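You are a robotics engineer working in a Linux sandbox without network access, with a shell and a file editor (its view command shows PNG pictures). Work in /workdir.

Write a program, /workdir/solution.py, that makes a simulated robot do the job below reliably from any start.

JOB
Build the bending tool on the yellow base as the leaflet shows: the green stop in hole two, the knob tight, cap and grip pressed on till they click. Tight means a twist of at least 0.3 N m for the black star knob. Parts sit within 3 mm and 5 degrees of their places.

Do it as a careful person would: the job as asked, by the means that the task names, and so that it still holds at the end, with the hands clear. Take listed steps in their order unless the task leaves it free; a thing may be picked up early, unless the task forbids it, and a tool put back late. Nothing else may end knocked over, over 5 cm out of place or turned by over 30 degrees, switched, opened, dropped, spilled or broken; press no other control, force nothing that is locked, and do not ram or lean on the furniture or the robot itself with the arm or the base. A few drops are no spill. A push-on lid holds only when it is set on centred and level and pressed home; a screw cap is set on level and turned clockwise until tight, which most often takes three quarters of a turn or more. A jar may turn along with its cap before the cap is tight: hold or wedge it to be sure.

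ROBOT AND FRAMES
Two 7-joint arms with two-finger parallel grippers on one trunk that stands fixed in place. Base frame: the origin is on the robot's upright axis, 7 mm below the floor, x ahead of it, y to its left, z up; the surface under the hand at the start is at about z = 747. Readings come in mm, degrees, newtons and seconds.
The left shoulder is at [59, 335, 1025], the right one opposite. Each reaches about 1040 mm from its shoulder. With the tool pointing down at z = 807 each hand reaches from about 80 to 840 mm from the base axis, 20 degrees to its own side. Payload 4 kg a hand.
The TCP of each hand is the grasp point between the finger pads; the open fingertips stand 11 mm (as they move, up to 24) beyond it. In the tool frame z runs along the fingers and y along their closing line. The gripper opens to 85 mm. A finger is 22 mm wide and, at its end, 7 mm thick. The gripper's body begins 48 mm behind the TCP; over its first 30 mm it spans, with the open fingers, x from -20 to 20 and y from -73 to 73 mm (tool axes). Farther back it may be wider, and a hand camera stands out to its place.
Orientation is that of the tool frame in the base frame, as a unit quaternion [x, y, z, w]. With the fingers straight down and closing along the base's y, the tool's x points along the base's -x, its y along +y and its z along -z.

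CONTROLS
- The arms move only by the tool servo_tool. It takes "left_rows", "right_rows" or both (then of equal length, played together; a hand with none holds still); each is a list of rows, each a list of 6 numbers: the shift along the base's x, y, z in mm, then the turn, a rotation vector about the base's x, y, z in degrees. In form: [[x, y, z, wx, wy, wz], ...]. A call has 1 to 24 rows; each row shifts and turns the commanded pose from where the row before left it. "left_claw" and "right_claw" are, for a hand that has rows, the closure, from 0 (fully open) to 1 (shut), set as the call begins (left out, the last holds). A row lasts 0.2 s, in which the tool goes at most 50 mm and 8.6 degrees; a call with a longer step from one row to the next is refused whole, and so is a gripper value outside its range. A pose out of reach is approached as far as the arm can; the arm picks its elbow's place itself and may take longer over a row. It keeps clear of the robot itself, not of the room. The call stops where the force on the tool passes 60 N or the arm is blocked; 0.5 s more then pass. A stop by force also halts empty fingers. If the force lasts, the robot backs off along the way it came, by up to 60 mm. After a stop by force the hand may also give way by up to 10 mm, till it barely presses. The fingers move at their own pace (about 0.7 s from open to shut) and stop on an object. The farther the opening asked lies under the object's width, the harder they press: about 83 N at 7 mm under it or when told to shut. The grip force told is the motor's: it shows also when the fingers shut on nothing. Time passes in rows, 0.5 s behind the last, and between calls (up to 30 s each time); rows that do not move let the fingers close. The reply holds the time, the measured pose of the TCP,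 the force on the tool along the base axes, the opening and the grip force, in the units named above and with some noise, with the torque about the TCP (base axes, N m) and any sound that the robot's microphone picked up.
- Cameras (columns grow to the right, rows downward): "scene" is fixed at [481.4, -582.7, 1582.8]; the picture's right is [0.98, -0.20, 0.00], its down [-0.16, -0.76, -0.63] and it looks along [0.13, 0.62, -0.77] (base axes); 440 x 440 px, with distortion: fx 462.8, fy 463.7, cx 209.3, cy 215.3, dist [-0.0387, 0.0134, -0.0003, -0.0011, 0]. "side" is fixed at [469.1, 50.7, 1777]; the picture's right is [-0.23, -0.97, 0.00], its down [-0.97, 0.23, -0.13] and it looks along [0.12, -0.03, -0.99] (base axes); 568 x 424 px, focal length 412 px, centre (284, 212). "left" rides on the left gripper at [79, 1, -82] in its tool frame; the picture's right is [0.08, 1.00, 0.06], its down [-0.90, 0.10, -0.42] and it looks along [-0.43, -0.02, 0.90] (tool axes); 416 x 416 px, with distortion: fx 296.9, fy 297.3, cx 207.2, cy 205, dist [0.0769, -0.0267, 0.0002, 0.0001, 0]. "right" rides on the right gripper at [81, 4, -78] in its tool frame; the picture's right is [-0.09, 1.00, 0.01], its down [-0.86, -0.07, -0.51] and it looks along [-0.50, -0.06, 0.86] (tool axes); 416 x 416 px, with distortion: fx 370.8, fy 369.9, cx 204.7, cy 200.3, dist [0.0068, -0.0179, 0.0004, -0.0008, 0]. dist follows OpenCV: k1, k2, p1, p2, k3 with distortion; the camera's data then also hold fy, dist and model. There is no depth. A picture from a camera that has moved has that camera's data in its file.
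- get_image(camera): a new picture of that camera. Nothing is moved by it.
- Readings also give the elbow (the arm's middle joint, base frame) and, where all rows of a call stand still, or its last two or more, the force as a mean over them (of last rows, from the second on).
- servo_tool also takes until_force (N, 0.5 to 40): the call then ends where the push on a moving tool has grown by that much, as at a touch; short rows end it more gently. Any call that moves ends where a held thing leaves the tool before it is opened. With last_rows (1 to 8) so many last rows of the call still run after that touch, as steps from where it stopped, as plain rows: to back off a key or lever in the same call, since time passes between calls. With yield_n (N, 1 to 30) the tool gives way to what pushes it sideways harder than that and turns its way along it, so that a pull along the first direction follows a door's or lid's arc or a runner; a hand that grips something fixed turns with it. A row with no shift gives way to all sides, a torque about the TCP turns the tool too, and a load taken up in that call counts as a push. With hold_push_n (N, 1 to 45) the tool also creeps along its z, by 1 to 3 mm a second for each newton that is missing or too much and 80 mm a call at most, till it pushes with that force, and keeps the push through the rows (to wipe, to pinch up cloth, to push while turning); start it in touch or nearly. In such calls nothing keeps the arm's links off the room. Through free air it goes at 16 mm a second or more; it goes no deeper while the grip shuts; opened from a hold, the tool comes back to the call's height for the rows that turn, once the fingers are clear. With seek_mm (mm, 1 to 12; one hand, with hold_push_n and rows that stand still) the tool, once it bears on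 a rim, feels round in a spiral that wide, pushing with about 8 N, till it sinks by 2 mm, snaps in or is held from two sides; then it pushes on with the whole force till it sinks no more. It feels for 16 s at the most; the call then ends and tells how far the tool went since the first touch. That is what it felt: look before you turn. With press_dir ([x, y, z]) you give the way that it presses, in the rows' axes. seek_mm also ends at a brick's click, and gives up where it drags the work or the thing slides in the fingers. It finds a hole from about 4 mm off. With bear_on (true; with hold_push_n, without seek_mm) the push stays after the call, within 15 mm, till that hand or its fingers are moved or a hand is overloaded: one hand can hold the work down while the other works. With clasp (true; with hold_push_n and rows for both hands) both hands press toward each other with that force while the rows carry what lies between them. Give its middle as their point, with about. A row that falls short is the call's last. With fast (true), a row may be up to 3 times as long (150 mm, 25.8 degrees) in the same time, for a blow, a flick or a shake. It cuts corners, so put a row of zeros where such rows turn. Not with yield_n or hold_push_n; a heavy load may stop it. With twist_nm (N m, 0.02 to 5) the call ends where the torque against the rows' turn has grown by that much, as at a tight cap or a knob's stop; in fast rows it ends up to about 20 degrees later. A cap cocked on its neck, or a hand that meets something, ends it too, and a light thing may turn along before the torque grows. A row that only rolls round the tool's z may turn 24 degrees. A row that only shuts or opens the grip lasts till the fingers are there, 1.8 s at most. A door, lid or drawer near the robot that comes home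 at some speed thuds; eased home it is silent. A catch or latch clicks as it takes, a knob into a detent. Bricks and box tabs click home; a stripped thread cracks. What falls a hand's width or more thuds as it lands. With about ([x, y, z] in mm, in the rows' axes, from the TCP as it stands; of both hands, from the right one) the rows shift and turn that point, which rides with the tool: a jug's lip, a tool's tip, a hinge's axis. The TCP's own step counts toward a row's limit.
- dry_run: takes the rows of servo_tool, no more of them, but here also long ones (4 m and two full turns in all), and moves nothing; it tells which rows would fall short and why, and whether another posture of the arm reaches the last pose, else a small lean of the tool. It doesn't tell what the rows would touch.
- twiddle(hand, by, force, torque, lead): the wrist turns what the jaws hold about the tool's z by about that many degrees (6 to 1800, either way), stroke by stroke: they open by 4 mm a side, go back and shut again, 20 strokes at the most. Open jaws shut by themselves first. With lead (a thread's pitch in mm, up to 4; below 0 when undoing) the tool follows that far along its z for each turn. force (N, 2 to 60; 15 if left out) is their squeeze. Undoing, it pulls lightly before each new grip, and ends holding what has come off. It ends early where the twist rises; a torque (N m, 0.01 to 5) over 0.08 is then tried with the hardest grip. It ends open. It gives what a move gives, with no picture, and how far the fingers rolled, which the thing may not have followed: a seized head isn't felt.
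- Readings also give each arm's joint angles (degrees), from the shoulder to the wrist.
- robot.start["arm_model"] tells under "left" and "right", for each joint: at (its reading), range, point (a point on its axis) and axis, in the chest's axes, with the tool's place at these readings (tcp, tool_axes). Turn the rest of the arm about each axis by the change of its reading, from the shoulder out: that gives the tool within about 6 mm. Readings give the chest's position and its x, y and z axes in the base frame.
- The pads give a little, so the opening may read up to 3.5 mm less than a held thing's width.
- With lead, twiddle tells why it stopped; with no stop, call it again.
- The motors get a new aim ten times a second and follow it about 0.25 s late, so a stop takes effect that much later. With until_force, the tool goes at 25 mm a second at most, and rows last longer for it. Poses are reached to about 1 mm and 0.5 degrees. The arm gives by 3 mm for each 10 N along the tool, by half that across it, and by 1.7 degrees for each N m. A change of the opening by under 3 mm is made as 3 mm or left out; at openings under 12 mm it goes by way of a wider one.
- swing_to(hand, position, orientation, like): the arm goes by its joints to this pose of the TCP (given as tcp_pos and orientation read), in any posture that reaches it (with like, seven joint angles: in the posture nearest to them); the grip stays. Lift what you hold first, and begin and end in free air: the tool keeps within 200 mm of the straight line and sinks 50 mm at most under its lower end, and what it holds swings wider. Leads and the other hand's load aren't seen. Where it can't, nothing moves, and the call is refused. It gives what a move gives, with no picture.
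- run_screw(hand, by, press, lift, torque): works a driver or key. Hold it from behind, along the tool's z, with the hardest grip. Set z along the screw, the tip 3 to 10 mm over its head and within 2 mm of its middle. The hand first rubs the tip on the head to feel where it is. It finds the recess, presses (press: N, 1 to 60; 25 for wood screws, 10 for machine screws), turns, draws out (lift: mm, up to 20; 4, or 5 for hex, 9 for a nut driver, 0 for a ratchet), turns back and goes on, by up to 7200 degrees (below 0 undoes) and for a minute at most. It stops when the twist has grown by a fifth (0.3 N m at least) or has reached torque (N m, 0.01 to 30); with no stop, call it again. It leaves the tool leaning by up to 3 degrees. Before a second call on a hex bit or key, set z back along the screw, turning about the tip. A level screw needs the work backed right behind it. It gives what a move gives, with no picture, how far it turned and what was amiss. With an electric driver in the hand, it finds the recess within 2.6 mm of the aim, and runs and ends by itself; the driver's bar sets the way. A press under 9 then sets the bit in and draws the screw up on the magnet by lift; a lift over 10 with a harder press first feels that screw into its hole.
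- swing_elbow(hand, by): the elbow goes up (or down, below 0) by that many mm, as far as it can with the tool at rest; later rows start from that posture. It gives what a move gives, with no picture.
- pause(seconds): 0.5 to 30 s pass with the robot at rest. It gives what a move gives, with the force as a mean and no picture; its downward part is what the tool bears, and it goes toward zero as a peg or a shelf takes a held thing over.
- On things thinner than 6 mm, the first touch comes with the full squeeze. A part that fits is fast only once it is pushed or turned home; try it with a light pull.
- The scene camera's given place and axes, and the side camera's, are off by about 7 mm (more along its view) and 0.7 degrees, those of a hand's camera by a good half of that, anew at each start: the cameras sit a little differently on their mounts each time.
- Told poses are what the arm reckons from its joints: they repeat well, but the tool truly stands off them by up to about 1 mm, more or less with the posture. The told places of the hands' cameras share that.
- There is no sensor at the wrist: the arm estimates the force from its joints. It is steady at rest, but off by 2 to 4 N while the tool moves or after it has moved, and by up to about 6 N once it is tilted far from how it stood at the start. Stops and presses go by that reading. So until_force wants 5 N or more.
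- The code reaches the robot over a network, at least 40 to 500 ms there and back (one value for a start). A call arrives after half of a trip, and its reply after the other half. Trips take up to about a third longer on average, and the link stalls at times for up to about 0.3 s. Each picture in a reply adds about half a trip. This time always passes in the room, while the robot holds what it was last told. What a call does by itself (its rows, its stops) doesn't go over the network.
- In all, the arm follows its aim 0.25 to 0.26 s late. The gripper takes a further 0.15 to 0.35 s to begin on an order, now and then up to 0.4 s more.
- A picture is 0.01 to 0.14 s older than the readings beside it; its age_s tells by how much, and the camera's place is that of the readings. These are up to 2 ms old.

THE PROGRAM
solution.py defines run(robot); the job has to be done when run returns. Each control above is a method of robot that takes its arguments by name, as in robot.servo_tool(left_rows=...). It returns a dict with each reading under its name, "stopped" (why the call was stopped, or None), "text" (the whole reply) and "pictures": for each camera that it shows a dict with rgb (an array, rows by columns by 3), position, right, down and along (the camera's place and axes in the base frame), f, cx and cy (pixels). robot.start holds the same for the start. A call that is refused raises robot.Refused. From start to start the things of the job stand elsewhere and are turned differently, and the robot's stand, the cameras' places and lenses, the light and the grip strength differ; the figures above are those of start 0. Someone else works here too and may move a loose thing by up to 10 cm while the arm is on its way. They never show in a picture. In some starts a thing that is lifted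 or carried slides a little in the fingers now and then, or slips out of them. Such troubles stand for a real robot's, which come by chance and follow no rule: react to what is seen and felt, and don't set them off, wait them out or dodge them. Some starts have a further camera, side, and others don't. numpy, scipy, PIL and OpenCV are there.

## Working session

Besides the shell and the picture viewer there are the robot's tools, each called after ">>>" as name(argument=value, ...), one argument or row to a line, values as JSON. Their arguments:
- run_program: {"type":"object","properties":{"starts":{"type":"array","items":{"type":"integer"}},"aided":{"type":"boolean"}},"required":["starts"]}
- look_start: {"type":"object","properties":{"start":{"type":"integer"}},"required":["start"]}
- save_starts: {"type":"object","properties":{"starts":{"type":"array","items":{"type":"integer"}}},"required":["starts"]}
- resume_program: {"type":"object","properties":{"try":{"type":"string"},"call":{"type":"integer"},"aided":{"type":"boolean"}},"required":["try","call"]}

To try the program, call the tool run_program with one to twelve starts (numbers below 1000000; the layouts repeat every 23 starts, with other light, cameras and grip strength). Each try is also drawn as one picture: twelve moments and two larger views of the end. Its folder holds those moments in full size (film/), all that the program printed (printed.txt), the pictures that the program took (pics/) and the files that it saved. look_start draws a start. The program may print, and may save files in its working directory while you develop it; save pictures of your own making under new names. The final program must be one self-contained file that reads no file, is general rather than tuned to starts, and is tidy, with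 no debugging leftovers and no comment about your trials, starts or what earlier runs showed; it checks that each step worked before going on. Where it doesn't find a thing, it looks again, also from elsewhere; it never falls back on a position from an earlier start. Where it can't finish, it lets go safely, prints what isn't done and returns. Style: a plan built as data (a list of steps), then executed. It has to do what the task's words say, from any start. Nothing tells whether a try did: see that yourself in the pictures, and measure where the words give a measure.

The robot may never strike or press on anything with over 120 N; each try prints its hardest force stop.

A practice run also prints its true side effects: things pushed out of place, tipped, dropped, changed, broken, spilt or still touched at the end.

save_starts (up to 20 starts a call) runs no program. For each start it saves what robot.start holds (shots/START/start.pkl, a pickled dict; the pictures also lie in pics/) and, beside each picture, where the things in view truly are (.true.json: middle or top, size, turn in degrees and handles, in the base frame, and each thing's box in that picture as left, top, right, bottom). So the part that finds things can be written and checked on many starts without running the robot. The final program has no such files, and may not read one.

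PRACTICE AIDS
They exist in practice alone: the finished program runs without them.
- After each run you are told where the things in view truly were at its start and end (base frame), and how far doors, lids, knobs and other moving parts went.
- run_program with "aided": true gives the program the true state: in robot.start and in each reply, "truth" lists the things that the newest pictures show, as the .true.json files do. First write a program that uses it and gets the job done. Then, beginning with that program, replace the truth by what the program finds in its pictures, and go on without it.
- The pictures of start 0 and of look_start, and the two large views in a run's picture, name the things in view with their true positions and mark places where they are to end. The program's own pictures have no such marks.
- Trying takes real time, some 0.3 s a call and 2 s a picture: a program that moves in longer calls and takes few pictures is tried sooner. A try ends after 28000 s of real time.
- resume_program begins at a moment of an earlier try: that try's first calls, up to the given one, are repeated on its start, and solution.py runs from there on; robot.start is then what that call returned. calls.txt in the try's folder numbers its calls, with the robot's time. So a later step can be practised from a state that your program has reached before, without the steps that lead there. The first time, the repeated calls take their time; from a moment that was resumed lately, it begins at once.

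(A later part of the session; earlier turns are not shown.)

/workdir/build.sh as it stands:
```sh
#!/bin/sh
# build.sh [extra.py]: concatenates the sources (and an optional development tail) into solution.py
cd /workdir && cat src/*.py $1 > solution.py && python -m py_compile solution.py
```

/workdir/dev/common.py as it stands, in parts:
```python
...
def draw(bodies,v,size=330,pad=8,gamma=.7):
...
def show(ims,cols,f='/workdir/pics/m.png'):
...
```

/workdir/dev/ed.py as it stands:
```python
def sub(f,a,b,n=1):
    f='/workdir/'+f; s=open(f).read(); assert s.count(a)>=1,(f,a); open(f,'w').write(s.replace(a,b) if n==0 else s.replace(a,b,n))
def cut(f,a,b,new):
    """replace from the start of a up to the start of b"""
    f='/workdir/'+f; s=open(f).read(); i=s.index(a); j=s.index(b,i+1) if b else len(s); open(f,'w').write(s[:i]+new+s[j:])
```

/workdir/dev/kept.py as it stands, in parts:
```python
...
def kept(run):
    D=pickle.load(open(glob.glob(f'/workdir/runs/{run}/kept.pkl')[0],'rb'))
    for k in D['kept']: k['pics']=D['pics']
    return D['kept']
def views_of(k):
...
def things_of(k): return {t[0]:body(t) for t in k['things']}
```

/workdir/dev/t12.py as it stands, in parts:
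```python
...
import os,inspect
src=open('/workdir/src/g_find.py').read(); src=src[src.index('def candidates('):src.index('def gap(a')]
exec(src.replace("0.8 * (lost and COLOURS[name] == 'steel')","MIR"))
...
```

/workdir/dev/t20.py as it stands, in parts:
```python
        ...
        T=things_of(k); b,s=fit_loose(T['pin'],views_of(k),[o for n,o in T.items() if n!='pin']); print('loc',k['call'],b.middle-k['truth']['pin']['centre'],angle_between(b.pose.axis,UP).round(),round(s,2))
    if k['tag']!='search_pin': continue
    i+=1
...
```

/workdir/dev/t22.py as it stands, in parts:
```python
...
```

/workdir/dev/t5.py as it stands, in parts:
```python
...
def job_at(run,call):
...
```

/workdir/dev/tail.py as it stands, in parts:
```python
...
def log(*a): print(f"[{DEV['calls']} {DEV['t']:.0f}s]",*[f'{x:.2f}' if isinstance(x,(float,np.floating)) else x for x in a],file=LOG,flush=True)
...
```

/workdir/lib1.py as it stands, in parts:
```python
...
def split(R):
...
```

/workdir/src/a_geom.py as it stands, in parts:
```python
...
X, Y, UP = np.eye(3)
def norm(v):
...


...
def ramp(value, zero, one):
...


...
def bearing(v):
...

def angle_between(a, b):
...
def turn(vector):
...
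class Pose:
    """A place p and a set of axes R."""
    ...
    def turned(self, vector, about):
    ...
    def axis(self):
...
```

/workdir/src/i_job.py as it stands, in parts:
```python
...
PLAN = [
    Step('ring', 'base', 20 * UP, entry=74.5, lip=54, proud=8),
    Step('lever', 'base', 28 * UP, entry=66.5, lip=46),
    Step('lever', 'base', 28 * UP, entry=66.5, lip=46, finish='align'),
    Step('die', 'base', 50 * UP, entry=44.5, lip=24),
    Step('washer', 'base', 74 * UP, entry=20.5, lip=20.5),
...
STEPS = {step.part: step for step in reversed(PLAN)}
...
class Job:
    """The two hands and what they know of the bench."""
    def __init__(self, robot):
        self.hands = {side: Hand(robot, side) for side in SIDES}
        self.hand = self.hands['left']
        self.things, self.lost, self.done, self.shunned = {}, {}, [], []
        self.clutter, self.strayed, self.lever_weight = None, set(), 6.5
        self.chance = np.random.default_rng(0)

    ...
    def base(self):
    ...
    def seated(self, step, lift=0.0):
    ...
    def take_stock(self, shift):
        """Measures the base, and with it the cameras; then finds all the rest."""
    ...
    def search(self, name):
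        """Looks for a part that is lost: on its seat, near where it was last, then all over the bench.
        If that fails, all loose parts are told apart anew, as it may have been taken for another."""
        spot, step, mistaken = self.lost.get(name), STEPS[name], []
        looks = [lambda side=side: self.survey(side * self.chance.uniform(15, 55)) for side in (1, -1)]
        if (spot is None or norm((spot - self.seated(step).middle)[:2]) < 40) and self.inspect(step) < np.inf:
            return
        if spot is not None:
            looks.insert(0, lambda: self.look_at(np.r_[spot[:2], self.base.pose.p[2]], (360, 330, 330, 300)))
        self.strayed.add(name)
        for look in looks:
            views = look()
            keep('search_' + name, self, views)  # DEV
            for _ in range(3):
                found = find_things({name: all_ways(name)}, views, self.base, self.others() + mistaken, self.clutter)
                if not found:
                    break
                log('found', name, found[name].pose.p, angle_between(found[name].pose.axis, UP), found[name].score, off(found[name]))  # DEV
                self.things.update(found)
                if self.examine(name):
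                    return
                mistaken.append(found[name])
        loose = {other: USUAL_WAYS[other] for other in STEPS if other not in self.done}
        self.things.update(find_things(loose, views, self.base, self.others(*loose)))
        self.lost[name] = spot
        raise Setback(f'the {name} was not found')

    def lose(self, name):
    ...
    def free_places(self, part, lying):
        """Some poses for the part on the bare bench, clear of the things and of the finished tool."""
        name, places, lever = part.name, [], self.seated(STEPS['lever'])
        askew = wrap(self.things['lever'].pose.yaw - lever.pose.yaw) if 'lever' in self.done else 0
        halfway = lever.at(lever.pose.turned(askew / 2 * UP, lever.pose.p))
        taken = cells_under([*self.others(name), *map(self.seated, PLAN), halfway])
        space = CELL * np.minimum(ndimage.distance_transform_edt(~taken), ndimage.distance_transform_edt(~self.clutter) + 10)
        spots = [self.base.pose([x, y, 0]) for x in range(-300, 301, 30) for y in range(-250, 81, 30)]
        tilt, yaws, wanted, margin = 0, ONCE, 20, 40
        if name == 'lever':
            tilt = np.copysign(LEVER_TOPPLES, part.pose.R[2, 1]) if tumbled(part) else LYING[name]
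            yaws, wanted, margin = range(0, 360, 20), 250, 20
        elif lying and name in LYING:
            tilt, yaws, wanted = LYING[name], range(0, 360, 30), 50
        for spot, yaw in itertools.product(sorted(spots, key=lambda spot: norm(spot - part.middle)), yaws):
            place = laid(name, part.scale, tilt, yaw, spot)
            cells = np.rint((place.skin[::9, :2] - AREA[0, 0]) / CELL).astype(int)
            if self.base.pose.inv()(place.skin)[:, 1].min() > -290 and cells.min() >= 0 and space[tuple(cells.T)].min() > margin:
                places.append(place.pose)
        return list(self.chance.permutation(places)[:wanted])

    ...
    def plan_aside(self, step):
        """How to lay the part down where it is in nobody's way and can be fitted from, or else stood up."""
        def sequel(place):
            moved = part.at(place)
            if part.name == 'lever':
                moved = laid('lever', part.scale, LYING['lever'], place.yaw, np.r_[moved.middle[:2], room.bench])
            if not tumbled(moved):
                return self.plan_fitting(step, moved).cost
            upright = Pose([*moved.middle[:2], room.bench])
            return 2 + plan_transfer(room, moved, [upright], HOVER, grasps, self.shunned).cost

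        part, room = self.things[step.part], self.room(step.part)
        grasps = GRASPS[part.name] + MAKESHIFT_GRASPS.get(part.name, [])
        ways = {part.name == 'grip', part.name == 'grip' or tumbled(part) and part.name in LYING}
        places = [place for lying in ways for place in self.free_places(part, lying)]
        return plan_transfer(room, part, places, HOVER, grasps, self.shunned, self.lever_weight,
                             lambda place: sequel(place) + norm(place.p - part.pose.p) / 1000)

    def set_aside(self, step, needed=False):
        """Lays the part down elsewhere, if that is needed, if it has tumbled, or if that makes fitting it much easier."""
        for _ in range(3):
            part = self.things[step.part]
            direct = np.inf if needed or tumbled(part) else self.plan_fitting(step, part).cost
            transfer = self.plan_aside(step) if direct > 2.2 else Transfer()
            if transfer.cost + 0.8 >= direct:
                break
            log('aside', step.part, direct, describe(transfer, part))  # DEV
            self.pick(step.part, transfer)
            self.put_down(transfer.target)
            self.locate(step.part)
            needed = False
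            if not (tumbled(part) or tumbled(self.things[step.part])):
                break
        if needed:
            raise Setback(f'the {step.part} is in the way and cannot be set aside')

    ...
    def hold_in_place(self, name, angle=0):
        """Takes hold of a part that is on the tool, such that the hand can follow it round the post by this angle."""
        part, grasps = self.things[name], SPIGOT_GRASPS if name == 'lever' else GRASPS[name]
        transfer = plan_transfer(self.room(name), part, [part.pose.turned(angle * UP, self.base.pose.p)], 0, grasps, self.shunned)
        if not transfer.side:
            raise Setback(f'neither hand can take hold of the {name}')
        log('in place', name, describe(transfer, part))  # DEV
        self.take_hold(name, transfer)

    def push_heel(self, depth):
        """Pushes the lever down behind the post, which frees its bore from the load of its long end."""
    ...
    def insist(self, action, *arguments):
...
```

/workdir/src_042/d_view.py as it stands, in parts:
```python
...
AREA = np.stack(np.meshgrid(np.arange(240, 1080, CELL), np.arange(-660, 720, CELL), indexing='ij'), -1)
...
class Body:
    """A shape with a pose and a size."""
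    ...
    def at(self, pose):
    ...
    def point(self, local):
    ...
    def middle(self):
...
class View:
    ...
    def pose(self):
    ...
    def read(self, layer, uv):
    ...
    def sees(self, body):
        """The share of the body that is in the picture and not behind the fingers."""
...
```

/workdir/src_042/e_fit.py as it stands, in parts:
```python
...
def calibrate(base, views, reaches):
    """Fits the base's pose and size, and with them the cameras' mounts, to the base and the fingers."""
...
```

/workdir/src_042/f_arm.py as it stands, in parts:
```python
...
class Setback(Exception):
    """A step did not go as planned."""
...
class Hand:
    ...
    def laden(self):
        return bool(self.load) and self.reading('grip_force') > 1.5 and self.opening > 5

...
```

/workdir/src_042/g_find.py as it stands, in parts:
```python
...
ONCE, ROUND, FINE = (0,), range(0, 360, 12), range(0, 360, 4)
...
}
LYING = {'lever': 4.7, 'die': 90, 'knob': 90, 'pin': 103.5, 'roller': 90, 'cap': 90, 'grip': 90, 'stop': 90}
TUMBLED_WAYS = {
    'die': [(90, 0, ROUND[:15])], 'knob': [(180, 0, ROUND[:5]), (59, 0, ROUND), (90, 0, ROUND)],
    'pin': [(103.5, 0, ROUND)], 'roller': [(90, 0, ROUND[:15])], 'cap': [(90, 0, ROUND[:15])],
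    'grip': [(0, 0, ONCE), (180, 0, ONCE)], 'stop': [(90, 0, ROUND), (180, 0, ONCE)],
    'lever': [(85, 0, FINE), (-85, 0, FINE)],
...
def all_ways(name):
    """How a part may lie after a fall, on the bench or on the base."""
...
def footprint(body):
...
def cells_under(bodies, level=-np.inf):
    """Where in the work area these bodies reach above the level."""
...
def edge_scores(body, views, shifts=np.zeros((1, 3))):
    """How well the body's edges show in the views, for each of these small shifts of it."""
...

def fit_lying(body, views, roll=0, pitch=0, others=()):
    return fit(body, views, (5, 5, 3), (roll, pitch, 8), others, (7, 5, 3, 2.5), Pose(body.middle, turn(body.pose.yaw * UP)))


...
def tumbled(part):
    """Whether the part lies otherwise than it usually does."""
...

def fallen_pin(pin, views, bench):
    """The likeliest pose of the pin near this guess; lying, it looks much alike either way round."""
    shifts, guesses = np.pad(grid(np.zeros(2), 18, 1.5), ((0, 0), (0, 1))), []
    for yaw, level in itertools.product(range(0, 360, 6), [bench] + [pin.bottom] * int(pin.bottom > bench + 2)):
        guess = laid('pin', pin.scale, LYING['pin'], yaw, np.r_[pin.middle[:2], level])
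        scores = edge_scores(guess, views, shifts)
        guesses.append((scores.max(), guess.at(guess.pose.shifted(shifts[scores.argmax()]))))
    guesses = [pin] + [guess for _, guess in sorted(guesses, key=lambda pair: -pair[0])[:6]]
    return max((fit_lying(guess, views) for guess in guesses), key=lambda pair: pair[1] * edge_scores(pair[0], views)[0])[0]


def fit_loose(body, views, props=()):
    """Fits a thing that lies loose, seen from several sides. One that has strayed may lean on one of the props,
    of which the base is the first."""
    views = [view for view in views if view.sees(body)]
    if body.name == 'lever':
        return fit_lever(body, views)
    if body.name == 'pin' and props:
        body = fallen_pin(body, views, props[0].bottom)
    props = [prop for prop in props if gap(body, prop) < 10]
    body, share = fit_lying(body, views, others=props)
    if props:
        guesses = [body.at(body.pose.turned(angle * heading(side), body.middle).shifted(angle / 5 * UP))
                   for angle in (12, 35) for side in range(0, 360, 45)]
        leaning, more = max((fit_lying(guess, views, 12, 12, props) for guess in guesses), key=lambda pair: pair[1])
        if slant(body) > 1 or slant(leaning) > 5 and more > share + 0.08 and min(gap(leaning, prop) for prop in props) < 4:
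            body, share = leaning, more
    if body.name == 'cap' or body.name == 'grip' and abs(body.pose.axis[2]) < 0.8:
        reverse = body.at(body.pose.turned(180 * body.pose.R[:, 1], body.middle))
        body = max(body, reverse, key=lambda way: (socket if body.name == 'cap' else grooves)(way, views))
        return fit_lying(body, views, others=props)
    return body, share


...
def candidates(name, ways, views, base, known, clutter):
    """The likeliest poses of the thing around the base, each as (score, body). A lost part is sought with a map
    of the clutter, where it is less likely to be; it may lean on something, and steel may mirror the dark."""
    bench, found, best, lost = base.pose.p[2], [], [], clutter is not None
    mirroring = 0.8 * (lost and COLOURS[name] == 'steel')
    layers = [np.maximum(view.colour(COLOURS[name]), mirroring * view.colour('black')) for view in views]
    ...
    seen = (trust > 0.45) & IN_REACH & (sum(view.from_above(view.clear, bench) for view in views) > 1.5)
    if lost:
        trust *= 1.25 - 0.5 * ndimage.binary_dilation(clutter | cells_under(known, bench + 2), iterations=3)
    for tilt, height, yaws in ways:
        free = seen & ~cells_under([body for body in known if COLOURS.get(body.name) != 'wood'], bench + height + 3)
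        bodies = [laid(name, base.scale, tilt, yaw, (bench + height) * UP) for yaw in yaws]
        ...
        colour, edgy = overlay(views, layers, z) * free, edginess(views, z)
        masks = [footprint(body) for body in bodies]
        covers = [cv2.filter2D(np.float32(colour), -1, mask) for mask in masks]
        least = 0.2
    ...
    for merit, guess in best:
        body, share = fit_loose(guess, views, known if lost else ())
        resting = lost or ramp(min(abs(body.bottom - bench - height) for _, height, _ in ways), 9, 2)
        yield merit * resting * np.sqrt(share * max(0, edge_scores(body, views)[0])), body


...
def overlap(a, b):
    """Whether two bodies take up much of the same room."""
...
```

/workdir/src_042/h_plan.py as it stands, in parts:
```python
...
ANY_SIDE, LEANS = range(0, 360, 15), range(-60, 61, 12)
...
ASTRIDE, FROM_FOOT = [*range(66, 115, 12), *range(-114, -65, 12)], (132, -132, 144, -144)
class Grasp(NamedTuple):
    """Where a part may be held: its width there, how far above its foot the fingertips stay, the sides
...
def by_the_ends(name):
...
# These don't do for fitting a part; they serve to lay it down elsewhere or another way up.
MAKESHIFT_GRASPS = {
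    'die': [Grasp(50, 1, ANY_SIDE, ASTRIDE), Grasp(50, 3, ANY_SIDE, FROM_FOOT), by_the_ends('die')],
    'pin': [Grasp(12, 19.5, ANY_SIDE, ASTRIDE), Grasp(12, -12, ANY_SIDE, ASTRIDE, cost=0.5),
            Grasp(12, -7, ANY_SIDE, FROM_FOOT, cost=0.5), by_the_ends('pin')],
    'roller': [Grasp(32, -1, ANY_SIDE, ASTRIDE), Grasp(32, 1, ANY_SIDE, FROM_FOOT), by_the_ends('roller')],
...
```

```bash
cd /workdir && export OMP_NUM_THREADS=1 && python - <<'E'
exec(open('dev/ed.py').read())
sub('src/g_find.py',"""LYING = {'lever': 4.7, 'die': 90, 'knob': 90, 'pin': 103.5, 'roller': 90, 'cap': 90, 'grip': 90, 'stop': 90}
TUMBLED_WAYS = {
    'die': [(90, 0, ROUND[:15])], 'knob': [(180, 0, ROUND[:5]), (59, 0, ROUND), (90, 0, ROUND)],
    'pin': [(103.5, 0, ROUND)], 'roller': [(90, 0, ROUND[:15])], 'cap': [(90, 0, ROUND[:15])],
""","""REVERSIBLE = 'ring', 'washer', 'die', 'roller'
LYING = {'lever': 4.7, 'pin': 103.5, **dict.fromkeys((*REVERSIBLE, 'knob', 'cap', 'grip', 'stop'), 90)}
TUMBLED_WAYS = {
    **dict.fromkeys((*REVERSIBLE, 'cap'), [(90, 0, ROUND[:15])]),
    'knob': [(180, 0, ROUND[:5]), (59, 0, ROUND), (90, 0, ROUND)], 'pin': [(103.5, 0, ROUND)],
""")
sub('src/g_find.py','''def fit_lying(body''','''def reverse(body):
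    return body.at(body.pose.turned(180 * body.pose.R[:, 1], body.middle))


def fit_lying(body''')
sub('src/g_find.py','''        reverse = body.at(body.pose.turned(180 * body.pose.R[:, 1], body.middle))
        body = max(body, reverse, key''','''        body = max(body, reverse(body), key''')
sub('src/h_plan.py','''MAKESHIFT_GRASPS = {
''','''MAKESHIFT_GRASPS = {
    'ring': [Grasp(36, -7, ANY_SIDE, ASTRIDE), by_the_ends('ring')],
    'washer': [Grasp(34, -8, ANY_SIDE, ASTRIDE), by_the_ends('washer')],
''')
sub('src/f_arm.py',"self.opening > 5","self.opening > 3")
sub('src/i_job.py',"elif lying and name in LYING:","elif lying:")
sub('src/i_job.py',"or tumbled(part) and part.name in LYING}","or tumbled(part)}")
sub('src/i_job.py',"MAKESHIFT_GRASPS.get(part.name, [])","MAKESHIFT_GRASPS[part.name]")
sub('src/i_job.py','''    def set_aside(self, step, needed=False):''','''    def choose_top(self, step):
        """Of a part with like ends that lies on its side, takes that end for its top which is easier to bring up."""
        def cost(way):
            self.things[step.part] = way
            return self.plan_aside(step).cost

        part = self.things[step.part]
        if part.name in REVERSIBLE and abs(part.pose.axis[2]) < 0.5:
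            self.things[step.part] = min(part, reverse(part), key=cost)

    def set_aside(self, step, needed=False):''')
sub('src/i_job.py','''        for _ in range(3):
            part = self.things[step.part]
            direct''','''        for _ in range(3):
            self.choose_top(step)
            part = self.things[step.part]
            direct''')
E
sed -n 1,12p dev/t5.py | cut -c1-260; cat > dev/t23.py <<'E'
exec(open('/workdir/dev/t5.py').read().split('for run,call')[0])
rng=np.random.default_rng(int(sys.argv[1]))
for run in sys.argv[2:]:
    K=kept(run)
    for n,idx in (('ring',0),('washer',4)):
        call=[k['call'] for k in K if k['tag']=='locate_'+n and len(k['done'])==idx][0]
        j,_=job_at(run,call)
        for i in range(3):
            P=j.free_places(j.things[n].at(Pose(j.base.pose.p+[-60,120,0])),True); P=sorted(P,key=lambda p:norm(p.p-j.base.pose.p-[0,100,0]))[i*4]
            j.things[n]=j.things[n].at(P); t0=time.time(); c0=j.plan_aside(STEPS[n]).cost; j.choose_top(STEPS[n]); t=j.plan_aside(STEPS[n]); p=j.things[n]
            print(run[-2:],n,p.middle.round(),f'axis {bearing(p.pose.axis):.0f} cost {c0:.1f}->{t.cost:.1f}',t.side and f'w {t.width:.0f} slant {angle_between((p.pose@t.hold).axis,-UP):.0f}->{angle_between((t.target@t.hold).axis,-UP):.0f} tilt {angle_between(t.target.axis,UP):.0f}',f'{time.time()-t0:.0f}s',flush=True)
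E
(timeout 550 python dev/t23.py 0 041_start44 041_start48 > /tmp/a0 2>&1 & timeout 550 python dev/t23.py 1 041_start49 041_start47 > /tmp/a1 2>&1; wait; cat /tmp/a0 /tmp/a1)
```

```text
# t5.py RUN CALL ...: plans for the part of the first locate at/after that call
exec(open('/workdir/dev/kept.py').read()); exec(open('/workdir/dev/tail.py').read())
def job_at(run,call):
    K=kept(run); m=[k for k in K if k['tag']=='mark'][0]; k=[k for k in K if k['tag'].startswith('locate') and k['call']>=call][0]
    j=Job.__new__(Job); j.things=things_of(k); j.done=k['done']; j.shunned=[]; j.chance=np.random.default_rng(0); j.lever_weight=6.5; j.clutter=np.unpackbits(m['clutter'])[:AREA[...,0].size].reshape(AREA.shape[:2])>0
    return j,k['body'][0]
for run,call in zip(sys.argv[1::2],sys.argv[2::2]):
    j,n=job_at(run,int(call)); t0=time.time(); p=j.things[n]
    if n!='lever': j.things[n]=p.at(p.pose.shifted((j.level_under(p)-p.skin[:,2].min())*UP))
    j.locate=lambda n:None; j.put_down=lambda t:None
    def pick(n,t): j.things[n]=j.things[n].at(t.target); print(f'    w {t.width:.0f} -> tilt {angle_between(t.target.axis,UP):.0f}')
    j.pick=pick; print(run,n); j.set_aside(STEPS[n])
44 ring [568. 144. 765.] axis 120 cost 4.5->4.4 w 38 slant 33->60 tilt 0 357s
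49 ring [657. 276. 751.] axis 60 cost 5.1->4.4 w 38 slant 30->60 tilt 0 339s
```

```bash
cd /workdir && export OMP_NUM_THREADS=1 && python - <<'E'
exec(open('dev/ed.py').read())
cut('src/i_job.py','    def choose_top','    def set_aside','''    def plan_either_end(self, step):
        """Plans to set the part aside; if it has like ends and lies on its side, either may be taken for its top."""
        part, plans = self.things[step.part], []
        for seen in [part, reverse(part)] if part.name in REVERSIBLE and abs(part.pose.axis[2]) < 0.5 else [part]:
            self.things[step.part] = seen
            plans.append((self.plan_aside(step), seen))
        transfer, self.things[step.part] = min(plans, key=lambda plan: plan[0].cost)
        return transfer

''')
sub('src/i_job.py',"            self.choose_top(step)\n","")
sub('src/i_job.py',"transfer = self.plan_aside(step) if direct > 2.2","transfer = self.plan_either_end(step) if direct > 2.2")
E
cat > dev/x_201.py <<'E'


def _run(robot):
    job=Job(robot); job.take_stock(0)
    for step in PLAN[:4]: job.things[step.part]=job.seated(step); job.done.append(step.part)
    log('washer in stock','washer' in job.things and job.things['washer'].middle)
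    job.things.pop('washer',None); job.lost['washer']=np.array([600,260,800.])
    for step in PLAN[4:5]:
        if not job.insist(job.carry_out,step): break
    print(job.done)
E
./build.sh "dev/tail.py dev/x_201.py"; sed -n '496,503p' runs/042_start201/calls.txt; python dev/t22.py 042_start201 597 208 754 380 70 10
```

```text
496 879.4 s servo_tool
497 880.6 s pause
498 880.9 s get_image
499 883.5 s servo_tool
500 884.7 s pause
501 884.9 s get_image
502 887.3 s servo_tool
503 888.5 s pause
```

View /workdir/pics/m.png

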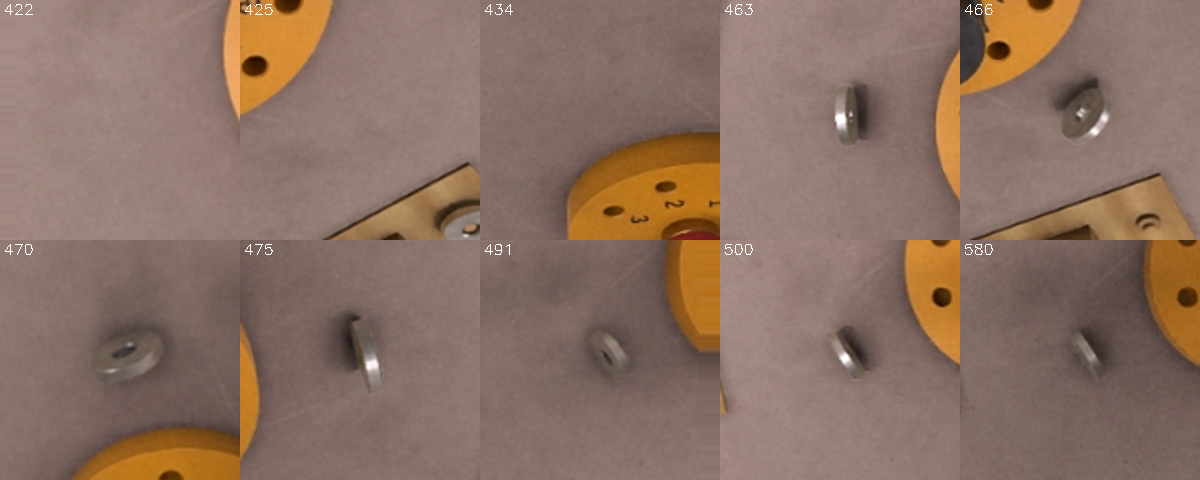

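>>> resume_program(
  try="042_start201",
  call=500,
  aided=true,
)

```text
start 201: the program ran to its end; ended at 1016 s after 89 calls; force stops 0; side effects: none; picture: runs/043_start201/film.png
truly, at the start (base frame, mm): bar stop middle [451.0, 137.0, 769.0], turned -45.0 degrees; thrust ring middle [746.0, 354.0, 749.0], turned 43.0 degrees; bending lever middle [753.0, -72.0, 762.0], turned -157.0 degrees; forming die middle [449.0, -97.0, 749.0], turned -104.0 degrees; thick washer middle [583.0, 330.0, 748.0], turned 92.0 degrees; roller pin middle [462.0, 262.0, 760.0], turned 147.0 degrees; steel roller middle [825.0, -173.0, 747.0], turned 179.0 degrees; black star knob middle [589.0, 410.0, 749.0], turned -47.0 degrees; pin cap middle [767.0, -213.0, 744.0], turned 74.0 degrees; lever grip middle [620.0, -38.0, 750.0], turned -12.0 degrees; plain baluster middle [656.0, -230.0, 829.0], turned -124.0 degrees; twisted baluster middle [703.0, -263.0, 829.0], turned -124.0 degrees; pin holder middle [664.0, 342.0, 746.0], turned -82.0 degrees; plain baluster middle [751.0, -296.0, 829.0], turned -124.0 degrees; bar stand middle [703.0, -263.0, 753.0], turned -124.0 degrees
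truly, at the end (base frame, mm): bar stop middle [451.0, 137.0, 769.0], turned -45.0 degrees; thrust ring middle [642.0, 99.0, 760.0], turned -78.0 degrees; bending lever middle [651.0, 22.0, 791.0], turned -83.0 degrees; forming die middle [642.0, 99.0, 796.0], turned 44.0 degrees; thick washer middle [597.0, 208.0, 754.0], turned 28.0 degrees; roller pin middle [462.0, 262.0, 760.0], turned 147.0 degrees; steel roller middle [825.0, -173.0, 747.0], turned 179.0 degrees; black star knob middle [589.0, 410.0, 749.0], turned -47.0 degrees; pin cap middle [767.0, -213.0, 744.0], turned 74.0 degrees; lever grip middle [556.0, -33.0, 750.0], turned 150.0 degrees; twisted baluster middle [703.0, -263.0, 829.0], turned -124.0 degrees; plain baluster middle [656.0, -230.0, 829.0], turned -127.0 degrees; plain baluster middle [751.0, -296.0, 829.0], turned -124.0 degrees; bar stand middle [703.0, -263.0, 753.0], turned -124.0 degrees; head rail middle [625.0, -547.0, 755.0], turned -101.0 degrees; rail rest middle [625.0, -547.0, 744.0], turned -101.0 degrees
^
  File "solution.py", line 1414, in take_stock
    raise Setback('the yellow base was not found')
<run_path>.Setback: the yellow base was not found
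```

```bash
cd /workdir && cat >> dev/x_201.py <<'E'
def measure_base(spot,views):
    global visible_edges
    base=Body('base',Pose([642,99,737],turn(-83*UP)),0.955); on=[Body(s.part,Pose(base.point(s.seat),base.pose.R),base.scale) for s in PLAN[1:4:2]]
    ve=visible_edges; visible_edges=lambda b,v,o=(): ve(b,v,on if b.name=='base' else ())
    base=calibrate(base,[v for v in views if v.sees(base)>.5],(16,12,8,6,4,3,2.5,2.5)); visible_edges=ve
    return base
E
./build.sh "dev/tail.py dev/x_201.py"
```

```text
(no output)
```

>>> resume_program(
  try="042_start201",
  call=500,
  aided=true,
)

```text
start 201: the program ran to its end; ended at 1534 s after 309 calls; force stops 0; side effects: none; picture: runs/044_start201/film.png
truly, at the start (base frame, mm): bar stop middle [451.0, 137.0, 769.0], turned -45.0 degrees; thrust ring middle [746.0, 354.0, 749.0], turned 43.0 degrees; bending lever middle [753.0, -72.0, 762.0], turned -157.0 degrees; forming die middle [449.0, -97.0, 749.0], turned -104.0 degrees; thick washer middle [583.0, 330.0, 748.0], turned 92.0 degrees; roller pin middle [462.0, 262.0, 760.0], turned 147.0 degrees; steel roller middle [825.0, -173.0, 747.0], turned 179.0 degrees; black star knob middle [589.0, 410.0, 749.0], turned -47.0 degrees; pin cap middle [767.0, -213.0, 744.0], turned 74.0 degrees; lever grip middle [620.0, -38.0, 750.0], turned -12.0 degrees; plain baluster middle [656.0, -230.0, 829.0], turned -124.0 degrees; twisted baluster middle [703.0, -263.0, 829.0], turned -124.0 degrees; pin holder middle [664.0, 342.0, 746.0], turned -82.0 degrees; plain baluster middle [751.0, -296.0, 829.0], turned -124.0 degrees; bar stand middle [703.0, -263.0, 753.0], turned -124.0 degrees
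truly, at the end (base frame, mm): bar stop middle [451.0, 137.0, 769.0], turned -45.0 degrees; bending lever middle [651.0, 22.0, 791.0], turned -83.0 degrees; forming die middle [642.0, 99.0, 796.0], turned 44.0 degrees; thick washer middle [597.0, 208.0, 754.0], turned 28.0 degrees; roller pin middle [462.0, 262.0, 760.0], turned 147.0 degrees; steel roller middle [825.0, -173.0, 747.0], turned 179.0 degrees; black star knob middle [589.0, 410.0, 749.0], turned -47.0 degrees; pin cap middle [767.0, -213.0, 744.0], turned 74.0 degrees; lever grip middle [556.0, -33.0, 750.0], turned 150.0 degrees; head rail middle [625.0, -547.0, 755.0], turned -101.0 degrees; rail rest middle [625.0, -547.0, 744.0], turned -101.0 degrees
neither hand can take the washer to its seat
neither hand can take the washer to its seat
neither hand can take the washer to its seat
neither hand can take the washer to its seat
neither hand can take the washer to its seat
neither hand can take the washer to its seat
neither hand can take the washer to its seat
neither hand can take the washer to its seat
['ring', 'lever', 'lever', 'die']
```

```bash
cd /workdir && ./lg 044_start201 0 9999 'parked'
```

```text
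89 base [641.47 99.36 738.18] -83.03 0.93 base 0.00 leaflet 0.00 holder 0.68 stop 0.62 grip 0.61 cap 0.59 knob 0.58 rest 0.55 pin 0.54 stand 0.53 roller 0.32
89 washer in stock False
89 == step 4 washer
104 found washer [748.69 126.51 740.34] 68.71 0.38 err [153.8 -80. -12.6] tilt 90
117 locate washer [747.12 129.19 740.87] [-1.56 2.68 0.53] 70.71 0.46 [0.5] err [152.3 -77.3 -12.2] tilt 90
130 locate washer [743.86 133.63 740.39] [-3.27 4.44 -0.48] 70.70 0.52 [0.6] err [149. -72.8 -12.7] tilt 90
137 lever 0 -0.47 [-0.18 -0.13 -0.11] 0.59 True err [-0.9 0.2 2.2] tilt 1
137 uncover 0
137 SETBACK neither hand can take the washer to its seat 
141 == step 4 washer
154 locate washer [744.35 137.36 734.97] [0.49 3.73 -5.42] 67.66 0.65 [0.46] err [149.5 -69.2 -18.] tilt 90
161 lever 0 -0.51 [-0.23 -0.13 -0.1] 0.60 True err [-1. 0.2 2.2] tilt 1
161 uncover 0
161 SETBACK neither hand can take the washer to its seat 
165 == step 4 washer
178 locate washer [756.64 140.61 737.75] [12.29 3.25 2.78] 75.40 0.58 [0.48] err [161.9 -65.9 -15.5] tilt 90
185 lever 0 -0.56 [-0.21 -0.12 -0.16] 0.57 True err [-1.1 0.2 2.1] tilt 1
185 uncover 0
185 SETBACK neither hand can take the washer to its seat 
189 == step 4 washer
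202 locate washer [755.51 139.57 740.83] [-1.13 -1.03 3.08] 77.61 0.47 [0.47] err [160.8 -66.9 -12.6] tilt 90
209 lever 0 -0.50 [-0.2 -0.11 -0.11] 0.58 True err [-1. 0.2 2.2] tilt 1
209 uncover 0
209 SETBACK neither hand can take the washer to its seat 
213 == step 4 washer
226 locate washer [755.66 139.1 741.28] [0.15 -0.47 0.44] 77.39 0.50 [0.45] err [160.9 -67.3 -12.1] tilt 90
233 lever 0 -0.53 [-0.23 -0.12 -0.13] 0.59 True err [-1.1 0.2 2.1] tilt 1
233 uncover 0
233 SETBACK neither hand can take the washer to its seat 
237 == step 4 washer
250 locate washer [755.71 138.72 742.1] [0.05 -0.38 0.83] 77.23 0.48 [0.47] err [161. -67.7 -11.3] tilt 90
257 lever 0 -0.51 [-0.18 -0.13 -0.07] 0.59 True err [-1. 0.2 2.2] tilt 1
257 uncover 0
257 SETBACK neither hand can take the washer to its seat 
261 == step 4 washer
274 locate washer [756.29 138.56 740.96] [0.57 -0.16 -1.15] 77.27 0.47 [0.47] err [161.5 -67.9 -12.4] tilt 90
281 lever 0 -0.52 [-0.23 -0.13 -0.17] 0.57 True err [-1. 0.2 2.1] tilt 1
281 uncover 0
281 SETBACK neither hand can take the washer to its seat 
285 == step 4 washer
298 locate washer [756.18 138.95 740.08] [-0.11 0.39 -0.88] 77.34 0.50 [0.46] err [161.4 -67.5 -13.3] tilt 90
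305 lever 0 -0.52 [-0.21 -0.08 -0.07] 0.58 True err [-1. 0.3 2.2] tilt 1
305 uncover 0
305 SETBACK neither hand can take the washer to its seat 
309 cpu 117.51
```

```bash
cd /workdir && export OMP_NUM_THREADS=1 && cat > dev/t24.py <<'E'
exec(open('/workdir/dev/kept.py').read())
K=kept(sys.argv[1]); CL=np.unpackbits([k for k in K if k['tag']=='mark'][0]['clutter'])[:AREA[...,0].size].reshape(AREA.shape[:2])>0
k=[k for k in K if k['tag'].startswith('search_') and k['call']==int(sys.argv[2])][0]
n=k['tag'][7:]; V=views_of(k); T=things_of(k); t=k['truth'][n]; z=T['base'].pose.p[2]
print({m:b.middle.round() for m,b in T.items()})
C=sorted(candidates(n,all_ways(n),V,T['base'],list(T.values()),CL),key=lambda c:-c[0]); ims=[]
for s,b in C: print(f'{s:.2f}',b.middle,f"d{norm(b.middle-t['centre']):.0f} tilt {angle_between(b.pose.axis,UP):.0f} bottom {b.bottom-z:.0f}",[o.name for o in T.values() if overlap(b,o)],edge_scores(b,V))
best=min(C,key=lambda c:norm(c[1].middle-t['centre']))
show([draw(b,v,240,25) for s,b in (C[0],best) for v in V[:4]],4)
E
python dev/t24.py 044_start201 104
```

```text
{'base': array([641.,  99., 782.]), 'leaflet': array([938., 106., 870.]), 'holder': array([664., 342., 747.]), 'stop': array([451., 138., 770.]), 'grip': array([556., -33., 749.]), 'cap': array([ 767., -213.,  744.]), 'knob': array([589., 410., 750.]), 'rest': array([768., 113., 747.]), 'pin': array([462., 262., 762.]), 'stand': array([ 703., -263.,  826.]), 'roller': array([ 825., -172.,  747.]), 'ring': array([641.,  99., 761.]), 'lever': array([651.,  22., 793.]), 'die': array([641.,  99., 796.])}
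0.38 [750.83 128.   741.35] d174 tilt 69 bottom -13 [] [0.47]
0.31 [734.1  133.47 761.39] d156 tilt 54 bottom 9 [] [0.48]
0.24 [576.31 387.38 771.67] d181 tilt 90 bottom 18 [] [0.24]
0.21 [570.33 101.56 748.95] d110 tilt 70 bottom -5 ['base'] [0.37]
0.20 [587.55 384.28 772.59] d178 tilt 90 bottom 19 [] [0.18]
0.19 [596.95 207.56 753.7 ] d1 tilt 90 bottom -0 [] [0.48]
0.17 [587.55 384.26 760.46] d177 tilt 0 bottom 19 [] [0.23]
0.16 [737.21 125.1  772.2 ] d164 tilt 90 bottom 18 [] [0.22]
0.12 [605.7  389.45 769.15] d182 tilt 90 bottom 15 [] [0.2]
0.00 [677.41  98.17 772.75] d137 tilt 90 bottom 19 [] [-0.03]
```

View /workdir/pics/m.png

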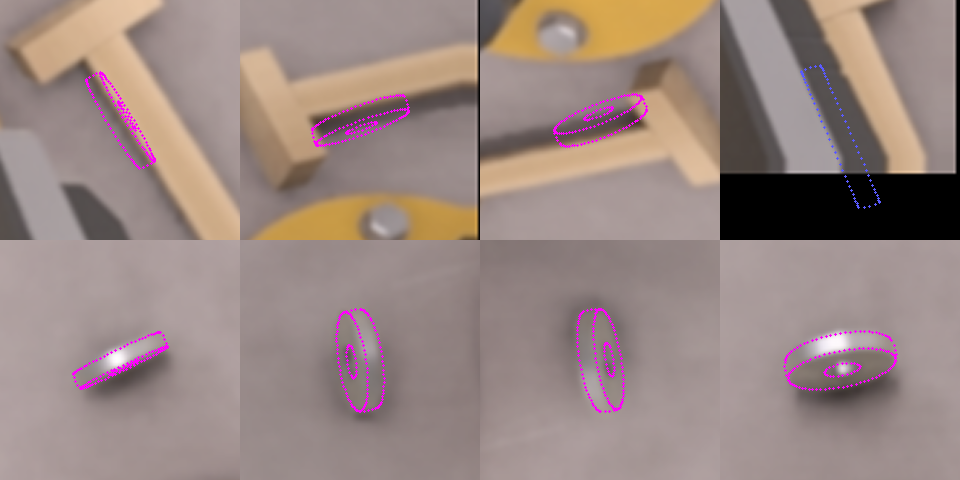

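```bash
cd /workdir && export OMP_NUM_THREADS=1 && cat > dev/t25.py <<'E'
exec(open('/workdir/dev/kept.py').read())
import os
for d in sorted(sum((glob.glob('/workdir/runs/'+a) for a in sys.argv[2:]),[]))[int(sys.argv[1])::2]:
    run=os.path.basename(d); K=kept(run); CL=np.unpackbits([k for k in K if k['tag']=='mark'][0]['clutter'])[:AREA[...,0].size].reshape(AREA.shape[:2])>0
    S=views_of([k for k in K if k['tag']=='stock'][0]); cnt={}
    for k in K:
        if k['tag'] in ('search_washer','search_ring','search_pin','search_roller') and 0<len(k['views'])<10:
            n=k['tag'][7:]; cnt[n]=cnt.get(n,0)+1
            if cnt[n]>1: continue
            V=views_of(k); T=things_of(k); t=k['truth'][n]; z=T['base'].pose.p[2]
            C=sorted(candidates(n,all_ways(n),V,T['base'],list(T.values()),CL),key=lambda c:-c[0])
            C=[c for c in C if not any(overlap(c[1],o) for o in T.values())]
            f=lambda s,b: f"{s:.2f} t{angle_between(b.pose.axis,UP):.0f} z{b.bottom-z:.0f} was {edge_scores(b,S)[0]:.2f}"
            print(run[-2:],n,'TRUE',*[f(*c) for c in C if norm(c[1].middle-t['centre'])<8][:1],'| FALSE',' ; '.join([f(*c) for c in C if norm(c[1].middle-t['centre'])>30 and c[0]>.15][:2]),flush=True)
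E
(timeout 560 python dev/t25.py 0 '044*' '041*' '036*' > /tmp/a0 2>&1 & timeout 560 python dev/t25.py 1 '044*' '041*' '036*' > /tmp/a1 2>&1; wait; sort -k2 /tmp/a0 /tmp/a1)
```

```text
43 pin TRUE 0.17 t104 z15 was 0.03 | FALSE 0.21 t103 z22 was -0.01 ; 0.16 t103 z20 was 0.02
54 pin TRUE 0.25 t103 z0 was -0.02 | FALSE 0.40 t137 z6 was -0.00 ; 0.22 t103 z18 was -0.01
38 pin TRUE 0.27 t103 z-3 was 0.01 | FALSE 0.23 t103 z21 was 0.08 ; 0.16 t104 z21 was 0.07
22 pin TRUE 0.30 t104 z-2 was 0.01 | FALSE 0.17 t0 z-0 was 0.03
17 pin TRUE 0.41 t103 z-0 was -0.01 | FALSE 0.32 t104 z21 was 0.03 ; 0.31 t104 z21 was 0.02
47 pin TRUE 0.42 t104 z-1 was 0.00 | FALSE 0.25 t103 z24 was 0.01 ; 0.18 t103 z24 was 0.01
47 ring TRUE 0.45 t0 z3 was 0.02 | FALSE 0.18 t90 z21 was 0.12 ; 0.15 t90 z18 was 0.11
42 ring TRUE 0.57 t0 z7 was 0.82 | FALSE 0.26 t90 z-4 was 0.26 ; 0.22 t101 z17 was 0.15
50 ring TRUE 0.67 t0 z0 was -0.01 | FALSE 0.17 t43 z13 was 0.21 ; 0.16 t49 z14 was 0.16
45 ring TRUE 0.80 t0 z1 was -0.01 | FALSE 0.18 t32 z14 was 0.20 ; 0.16 t44 z15 was 0.24
49 ring TRUE 0.93 t0 z0 was 0.06 | FALSE 0.23 t10 z-7 was 0.45 ; 0.22 t90 z-0 was 0.19
44 roller TRUE 0.47 t90 z1 was 0.00 | FALSE 0.52 t90 z-0 was -0.01 ; 0.26 t90 z3 was 0.04
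43 roller TRUE 0.58 t0 z-2 was -0.00 | FALSE 0.28 t90 z-0 was 0.02 ; 0.25 t90 z-2 was -0.07
50 roller TRUE 0.59 t90 z-0 was -0.04 | FALSE 0.45 t30 z20 was -0.00 ; 0.20 t90 z-1 was 0.10
55 roller TRUE 0.70 t0 z-1 was 0.15 | FALSE 0.29 t90 z24 was 0.05 ; 0.25 t90 z22 was -0.03
47 roller TRUE 0.73 t90 z-0 was -0.04 | FALSE 0.30 t0 z20 was -0.01 ; 0.28 t90 z19 was 0.07
28 roller TRUE 0.87 t0 z-0 was 0.72 | FALSE 0.28 t0 z4 was -0.10 ; 0.19 t90 z24 was -0.03
49 roller TRUE 0.87 t0 z-1 was 0.44 | FALSE 0.24 t90 z3 was -0.01 ; 0.24 t90 z18 was -0.02
01 washer TRUE 0.19 t90 z-0 was 0.39 | FALSE 0.38 t69 z-13 was 0.37 ; 0.31 t54 z9 was 0.14
48 washer TRUE 0.42 t0 z3 was 0.19 | FALSE 0.38 t70 z19 was 0.03 ; 0.31 t37 z11 was -0.09
54 washer TRUE 0.45 t0 z3 was -0.20 | FALSE 0.42 t90 z6 was 0.00 ; 0.31 t90 z21 was -0.01
44 washer TRUE 0.74 t0 z-1 was 0.00 | FALSE 0.54 t115 z12 was 0.45 ; 0.43 t83 z14 was -0.17
33 washer TRUE | FALSE 0.59 t146 z27 was -0.02 ; 0.41 t0 z2 was 0.49
```

```bash
cd /workdir && export OMP_NUM_THREADS=1 && python - <<'E'
exec(open('dev/ed.py').read())
sub('src/g_find.py','''    of the clutter, where it is less likely to be; it may lean on something, and steel may mirror the dark."""
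''','''    of the clutter, where it is less likely to be; it may lean on something, and steel may mirror the dark.
    A disc on its rim shows little of its colour and is like any edge, so it is sought on the bare bench only."""
''')
sub('src/g_find.py','''    if lost:
        trust *= 1.25 - 0.5 * ndimage.binary_dilation(clutter | cells_under(known, bench + 2), iterations=3)
''','''    if lost:
        bare = ~ndimage.binary_dilation(clutter | cells_under(known, bench + 2), iterations=3)
        trust *= 0.75 + 0.5 * bare
''')
sub('src/g_find.py','''        masks = [footprint(body) for body in bodies]
''','''        if name in ('ring', 'washer') and tilt:
            colour = np.minimum(3 * colour, 1) * bare * (height == 0)
        masks = [footprint(body) for body in bodies]
''')
sub('src/g_find.py','''        resting = lost or ramp(min(abs(body.bottom - bench - height) for _, height, _ in ways), 9, 2)
''','''        amiss = bench - 3 - body.bottom if lost else min(abs(body.bottom - bench - height) for _, height, _ in ways)
''')
sub('src/g_find.py',"merit * resting * np.sqrt","merit * ramp(amiss, 9, 2) * np.sqrt")
sub('src/i_job.py',"self.things, self.lost, self.done, self.shunned = {}, {}, [], []","self.things, self.lost, self.mistaken, self.done, self.shunned = {}, {}, {}, [], []")
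sub('src/i_job.py',"self.lost.get(name), STEPS[name], []","self.lost.get(name), STEPS[name], self.mistaken.setdefault(name, [])")
sub('src/i_job.py',"        self.lost[name] = spot\n        raise","        self.lost[name], self.mistaken[name] = spot, []\n        raise")
sub('src/i_job.py','''        if not transfer.side:
            raise Setback(f'neither hand can take the {step.part} to its seat')
''','''        if not transfer.side:
            if step.part in self.strayed:
                self.mistaken[step.part].append(self.things[step.part])
                self.lose(step.part)
            raise Setback(f'neither hand can take the {step.part} to its seat')
''')
# harness: the washer was not yet on the bench when the real run took stock
sub('dev/x_201.py',"    job.things.pop('washer',None);","    job.clutter&=norm(AREA-[597,208])>40\n    job.things.pop('washer',None);")
sub('dev/t25.py',"    S=views_of(","    if '201' in run: CL&=norm(AREA-[597,208])>40\n    S=views_of(")
sub('dev/t25.py',"('search_washer','search_ring','search_pin','search_roller')","('search_washer','search_ring')")
E
(timeout 560 python dev/t25.py 0 '044*' '041*' '036*' '035*' > /tmp/a0 2>&1 & timeout 560 python dev/t25.py 1 '044*' '041*' '036*' '035*' > /tmp/a1 2>&1; wait; sort -k2 /tmp/a0 /tmp/a1); ./build.sh "dev/tail.py dev/x_201.py"
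```

```text
47 ring TRUE 0.45 t0 z3 was 0.02 | FALSE 
34 ring TRUE 0.49 t0 z3 was 0.01 | FALSE 0.16 t36 z-2 was 0.16 ; 0.16 t0 z-1 was 0.37
35 ring TRUE 0.52 t0 z2 was 0.14 | FALSE 0.20 t0 z-2 was 0.48
26 ring TRUE 0.52 t0 z3 was 0.16 | FALSE 0.16 t90 z-2 was 0.32 ; 0.15 t90 z-1 was 0.31
27 ring TRUE 0.52 t14 z4 was -0.06 | FALSE 
42 ring TRUE 0.57 t0 z7 was 0.82 | FALSE 0.34 t90 z-3 was 0.25 ; 0.27 t90 z-3 was 0.25
50 ring TRUE 0.67 t0 z0 was -0.01 | FALSE 0.17 t43 z13 was 0.21 ; 0.16 t49 z14 was 0.16
45 ring TRUE 0.80 t0 z1 was -0.01 | FALSE 0.18 t32 z14 was 0.20 ; 0.16 t44 z15 was 0.24
25 ring TRUE 0.87 t0 z0 was -0.03 | FALSE 0.32 t36 z3 was 0.38
32 ring TRUE 0.91 t0 z-0 was 0.06 | FALSE 0.17 t90 z-3 was 0.23
49 ring TRUE 0.93 t0 z0 was 0.06 | FALSE 0.18 t10 z-7 was 0.45
48 washer TRUE 0.42 t0 z3 was 0.19 | FALSE 0.33 t105 z6 was 0.30 ; 0.31 t37 z11 was -0.09
36 washer TRUE 0.44 t0 z5 was -0.03 | FALSE 0.41 t63 z4 was 0.09 ; 0.24 t90 z3 was -0.10
54 washer TRUE 0.45 t0 z3 was -0.20 | FALSE 0.32 t90 z2 was -0.03 ; 0.25 t90 z-1 was 0.01
26 washer TRUE 0.50 t0 z3 was 0.07 | FALSE 0.26 t97 z6 was 0.20 ; 0.24 t108 z8 was 0.10
35 washer TRUE 0.50 t0 z7 was 0.80 | FALSE 0.51 t123 z11 was 0.11 ; 0.27 t0 z16 was -0.05
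01 washer TRUE 0.50 t90 z-0 was 0.39 | FALSE 0.37 t73 z0 was 0.34 ; 0.30 t74 z3 was 0.36
28 washer TRUE 0.51 t15 z3 was -0.12 | FALSE 
22 washer TRUE 0.72 t0 z0 was 0.05 | FALSE 0.45 t69 z3 was 0.00 ; 0.43 t66 z-2 was 0.01
44 washer TRUE 0.74 t0 z-1 was 0.00 | FALSE 0.39 t65 z-1 was 0.45 ; 0.31 t90 z3 was -0.14
25 washer TRUE 0.81 t0 z0 was -0.02 | FALSE 0.53 t90 z5 was -0.01 ; 0.39 t90 z-1 was 0.02
33 washer TRUE | FALSE 0.41 t0 z2 was 0.49 ; 0.37 t0 z17 was 0.68
```

```bash
cd /workdir && export OMP_NUM_THREADS=1 && python - <<'E'
exec(open('dev/ed.py').read())
sub('src/g_find.py','''        if name in ('ring', 'washer') and tilt:
            colour = np.minimum(3 * colour, 1) * bare * (height == 0)
''','''        if on_rim(bodies[0]):
            colour = np.minimum(3 * colour, 0.8) * ndimage.binary_erosion(bare, iterations=2) * (height == 0)
''')
sub('src/g_find.py','''        body, share = fit_loose(guess, views, known if lost else ())
        amiss = bench - 3 - body.bottom if lost else min(''','''        propped = lost and not on_rim(guess)
        body, share = fit_loose(guess, views, known if propped else ())
        amiss = bench - 3 - body.bottom if propped else min(''')
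sub('src/g_find.py','''def fallen_pin(''','''def on_rim(part):
    return part.name in ('ring', 'washer') and abs(part.pose.axis[2]) < 0.1


def fallen_pin(''')
E
(timeout 560 python dev/t25.py 0 '044*' '041*' '036*' '035*' > /tmp/a0 2>&1 & timeout 560 python dev/t25.py 1 '044*' '041*' '036*' '035*' > /tmp/a1 2>&1; wait; sort -k2 /tmp/a0 /tmp/a1 | sed -E 's/ was -?[0-9.]+//g' | grep -E 'washer|42|rror'); ./build.sh "dev/tail.py dev/x_201.py"
```

```text
42 ring TRUE 0.57 t0 z7 | FALSE 0.17 t7 z24
48 washer TRUE 0.42 t0 z3 | FALSE 0.31 t37 z11 ; 0.24 t90 z1
36 washer TRUE 0.44 t0 z5 | FALSE 0.32 t90 z2 ; 0.20 t90 z-1
54 washer TRUE 0.45 t0 z3 | FALSE 0.23 t90 z-1 ; 0.20 t90 z-2
01 washer TRUE 0.46 t90 z-0 | FALSE 0.17 t0 z19
26 washer TRUE 0.50 t0 z3 | FALSE 0.15 t0 z21
35 washer TRUE 0.50 t0 z7 | FALSE 0.27 t0 z16 ; 0.23 t90 z-2
28 washer TRUE 0.51 t15 z3 | FALSE 
22 washer TRUE 0.72 t0 z0 | FALSE 0.21 t90 z-0 ; 0.16 t90 z-1
44 washer TRUE 0.74 t0 z-1 | FALSE 0.27 t90 z1 ; 0.27 t90 z3
25 washer TRUE 0.81 t0 z0 | FALSE 0.35 t90 z-1 ; 0.32 t90 z-0
33 washer TRUE | FALSE 0.41 t0 z2 ; 0.37 t0 z17
```

>>> resume_program(
  try="042_start201",
  call=500,
  aided=true,
)

```text
start 201: the program ran to its end; ended at 1822 s after 500 calls; force stops 0; side effects: none; picture: runs/045_start201/film.png
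truly, at the start (base frame, mm): bar stop middle [451.0, 137.0, 769.0], turned -45.0 degrees; thrust ring middle [746.0, 354.0, 749.0], turned 43.0 degrees; bending lever middle [753.0, -72.0, 762.0], turned -157.0 degrees; forming die middle [449.0, -97.0, 749.0], turned -104.0 degrees; thick washer middle [583.0, 330.0, 748.0], turned 92.0 degrees; roller pin middle [462.0, 262.0, 760.0], turned 147.0 degrees; steel roller middle [825.0, -173.0, 747.0], turned 179.0 degrees; black star knob middle [589.0, 410.0, 749.0], turned -47.0 degrees; pin cap middle [767.0, -213.0, 744.0], turned 74.0 degrees; lever grip middle [620.0, -38.0, 750.0], turned -12.0 degrees; plain baluster middle [656.0, -230.0, 829.0], turned -124.0 degrees; twisted baluster middle [703.0, -263.0, 829.0], turned -124.0 degrees; pin holder middle [664.0, 342.0, 746.0], turned -82.0 degrees; plain baluster middle [751.0, -296.0, 829.0], turned -124.0 degrees; bar stand middle [703.0, -263.0, 753.0], turned -124.0 degrees
truly, at the end (base frame, mm): bar stop middle [451.0, 137.0, 769.0], turned -45.0 degrees; bending lever middle [651.0, 22.0, 791.0], turned -83.0 degrees; forming die middle [642.0, 99.0, 796.0], turned 44.0 degrees; thick washer middle [642.0, 99.0, 810.0], turned 123.0 degrees; roller pin middle [462.0, 262.0, 760.0], turned 147.0 degrees; steel roller middle [825.0, -173.0, 747.0], turned 179.0 degrees; black star knob middle [589.0, 410.0, 749.0], turned -47.0 degrees; pin cap middle [767.0, -213.0, 744.0], turned 74.0 degrees; lever grip middle [556.0, -33.0, 750.0], turned 150.0 degrees; lever rest middle [768.0, 113.0, 746.0], turned 124.0 degrees; pin holder middle [664.0, 342.0, 746.0], turned -82.0 degrees; bending tool leaflet middle [957.0, 107.0, 870.0], turned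 -83.0 degrees; plain baluster middle [660.0, -233.0, 829.0], turned -125.0 degrees; head rail middle [625.0, -547.0, 755.0], turned -101.0 degrees; rail rest middle [625.0, -547.0, 744.0], turned -101.0 degrees; twisted baluster middle [703.0, -263.0, 829.0], turned -124.0 degrees
the left hand was stopped (stopped in row 9 (left hand): the held thing left the tool; the commanded pose is now the measured one)
the left hand was stopped (stopped in row 2 (left hand): the held thing left the tool; the commanded pose is now the measured one)
['ring', 'lever', 'lever', 'die', 'washer']
```

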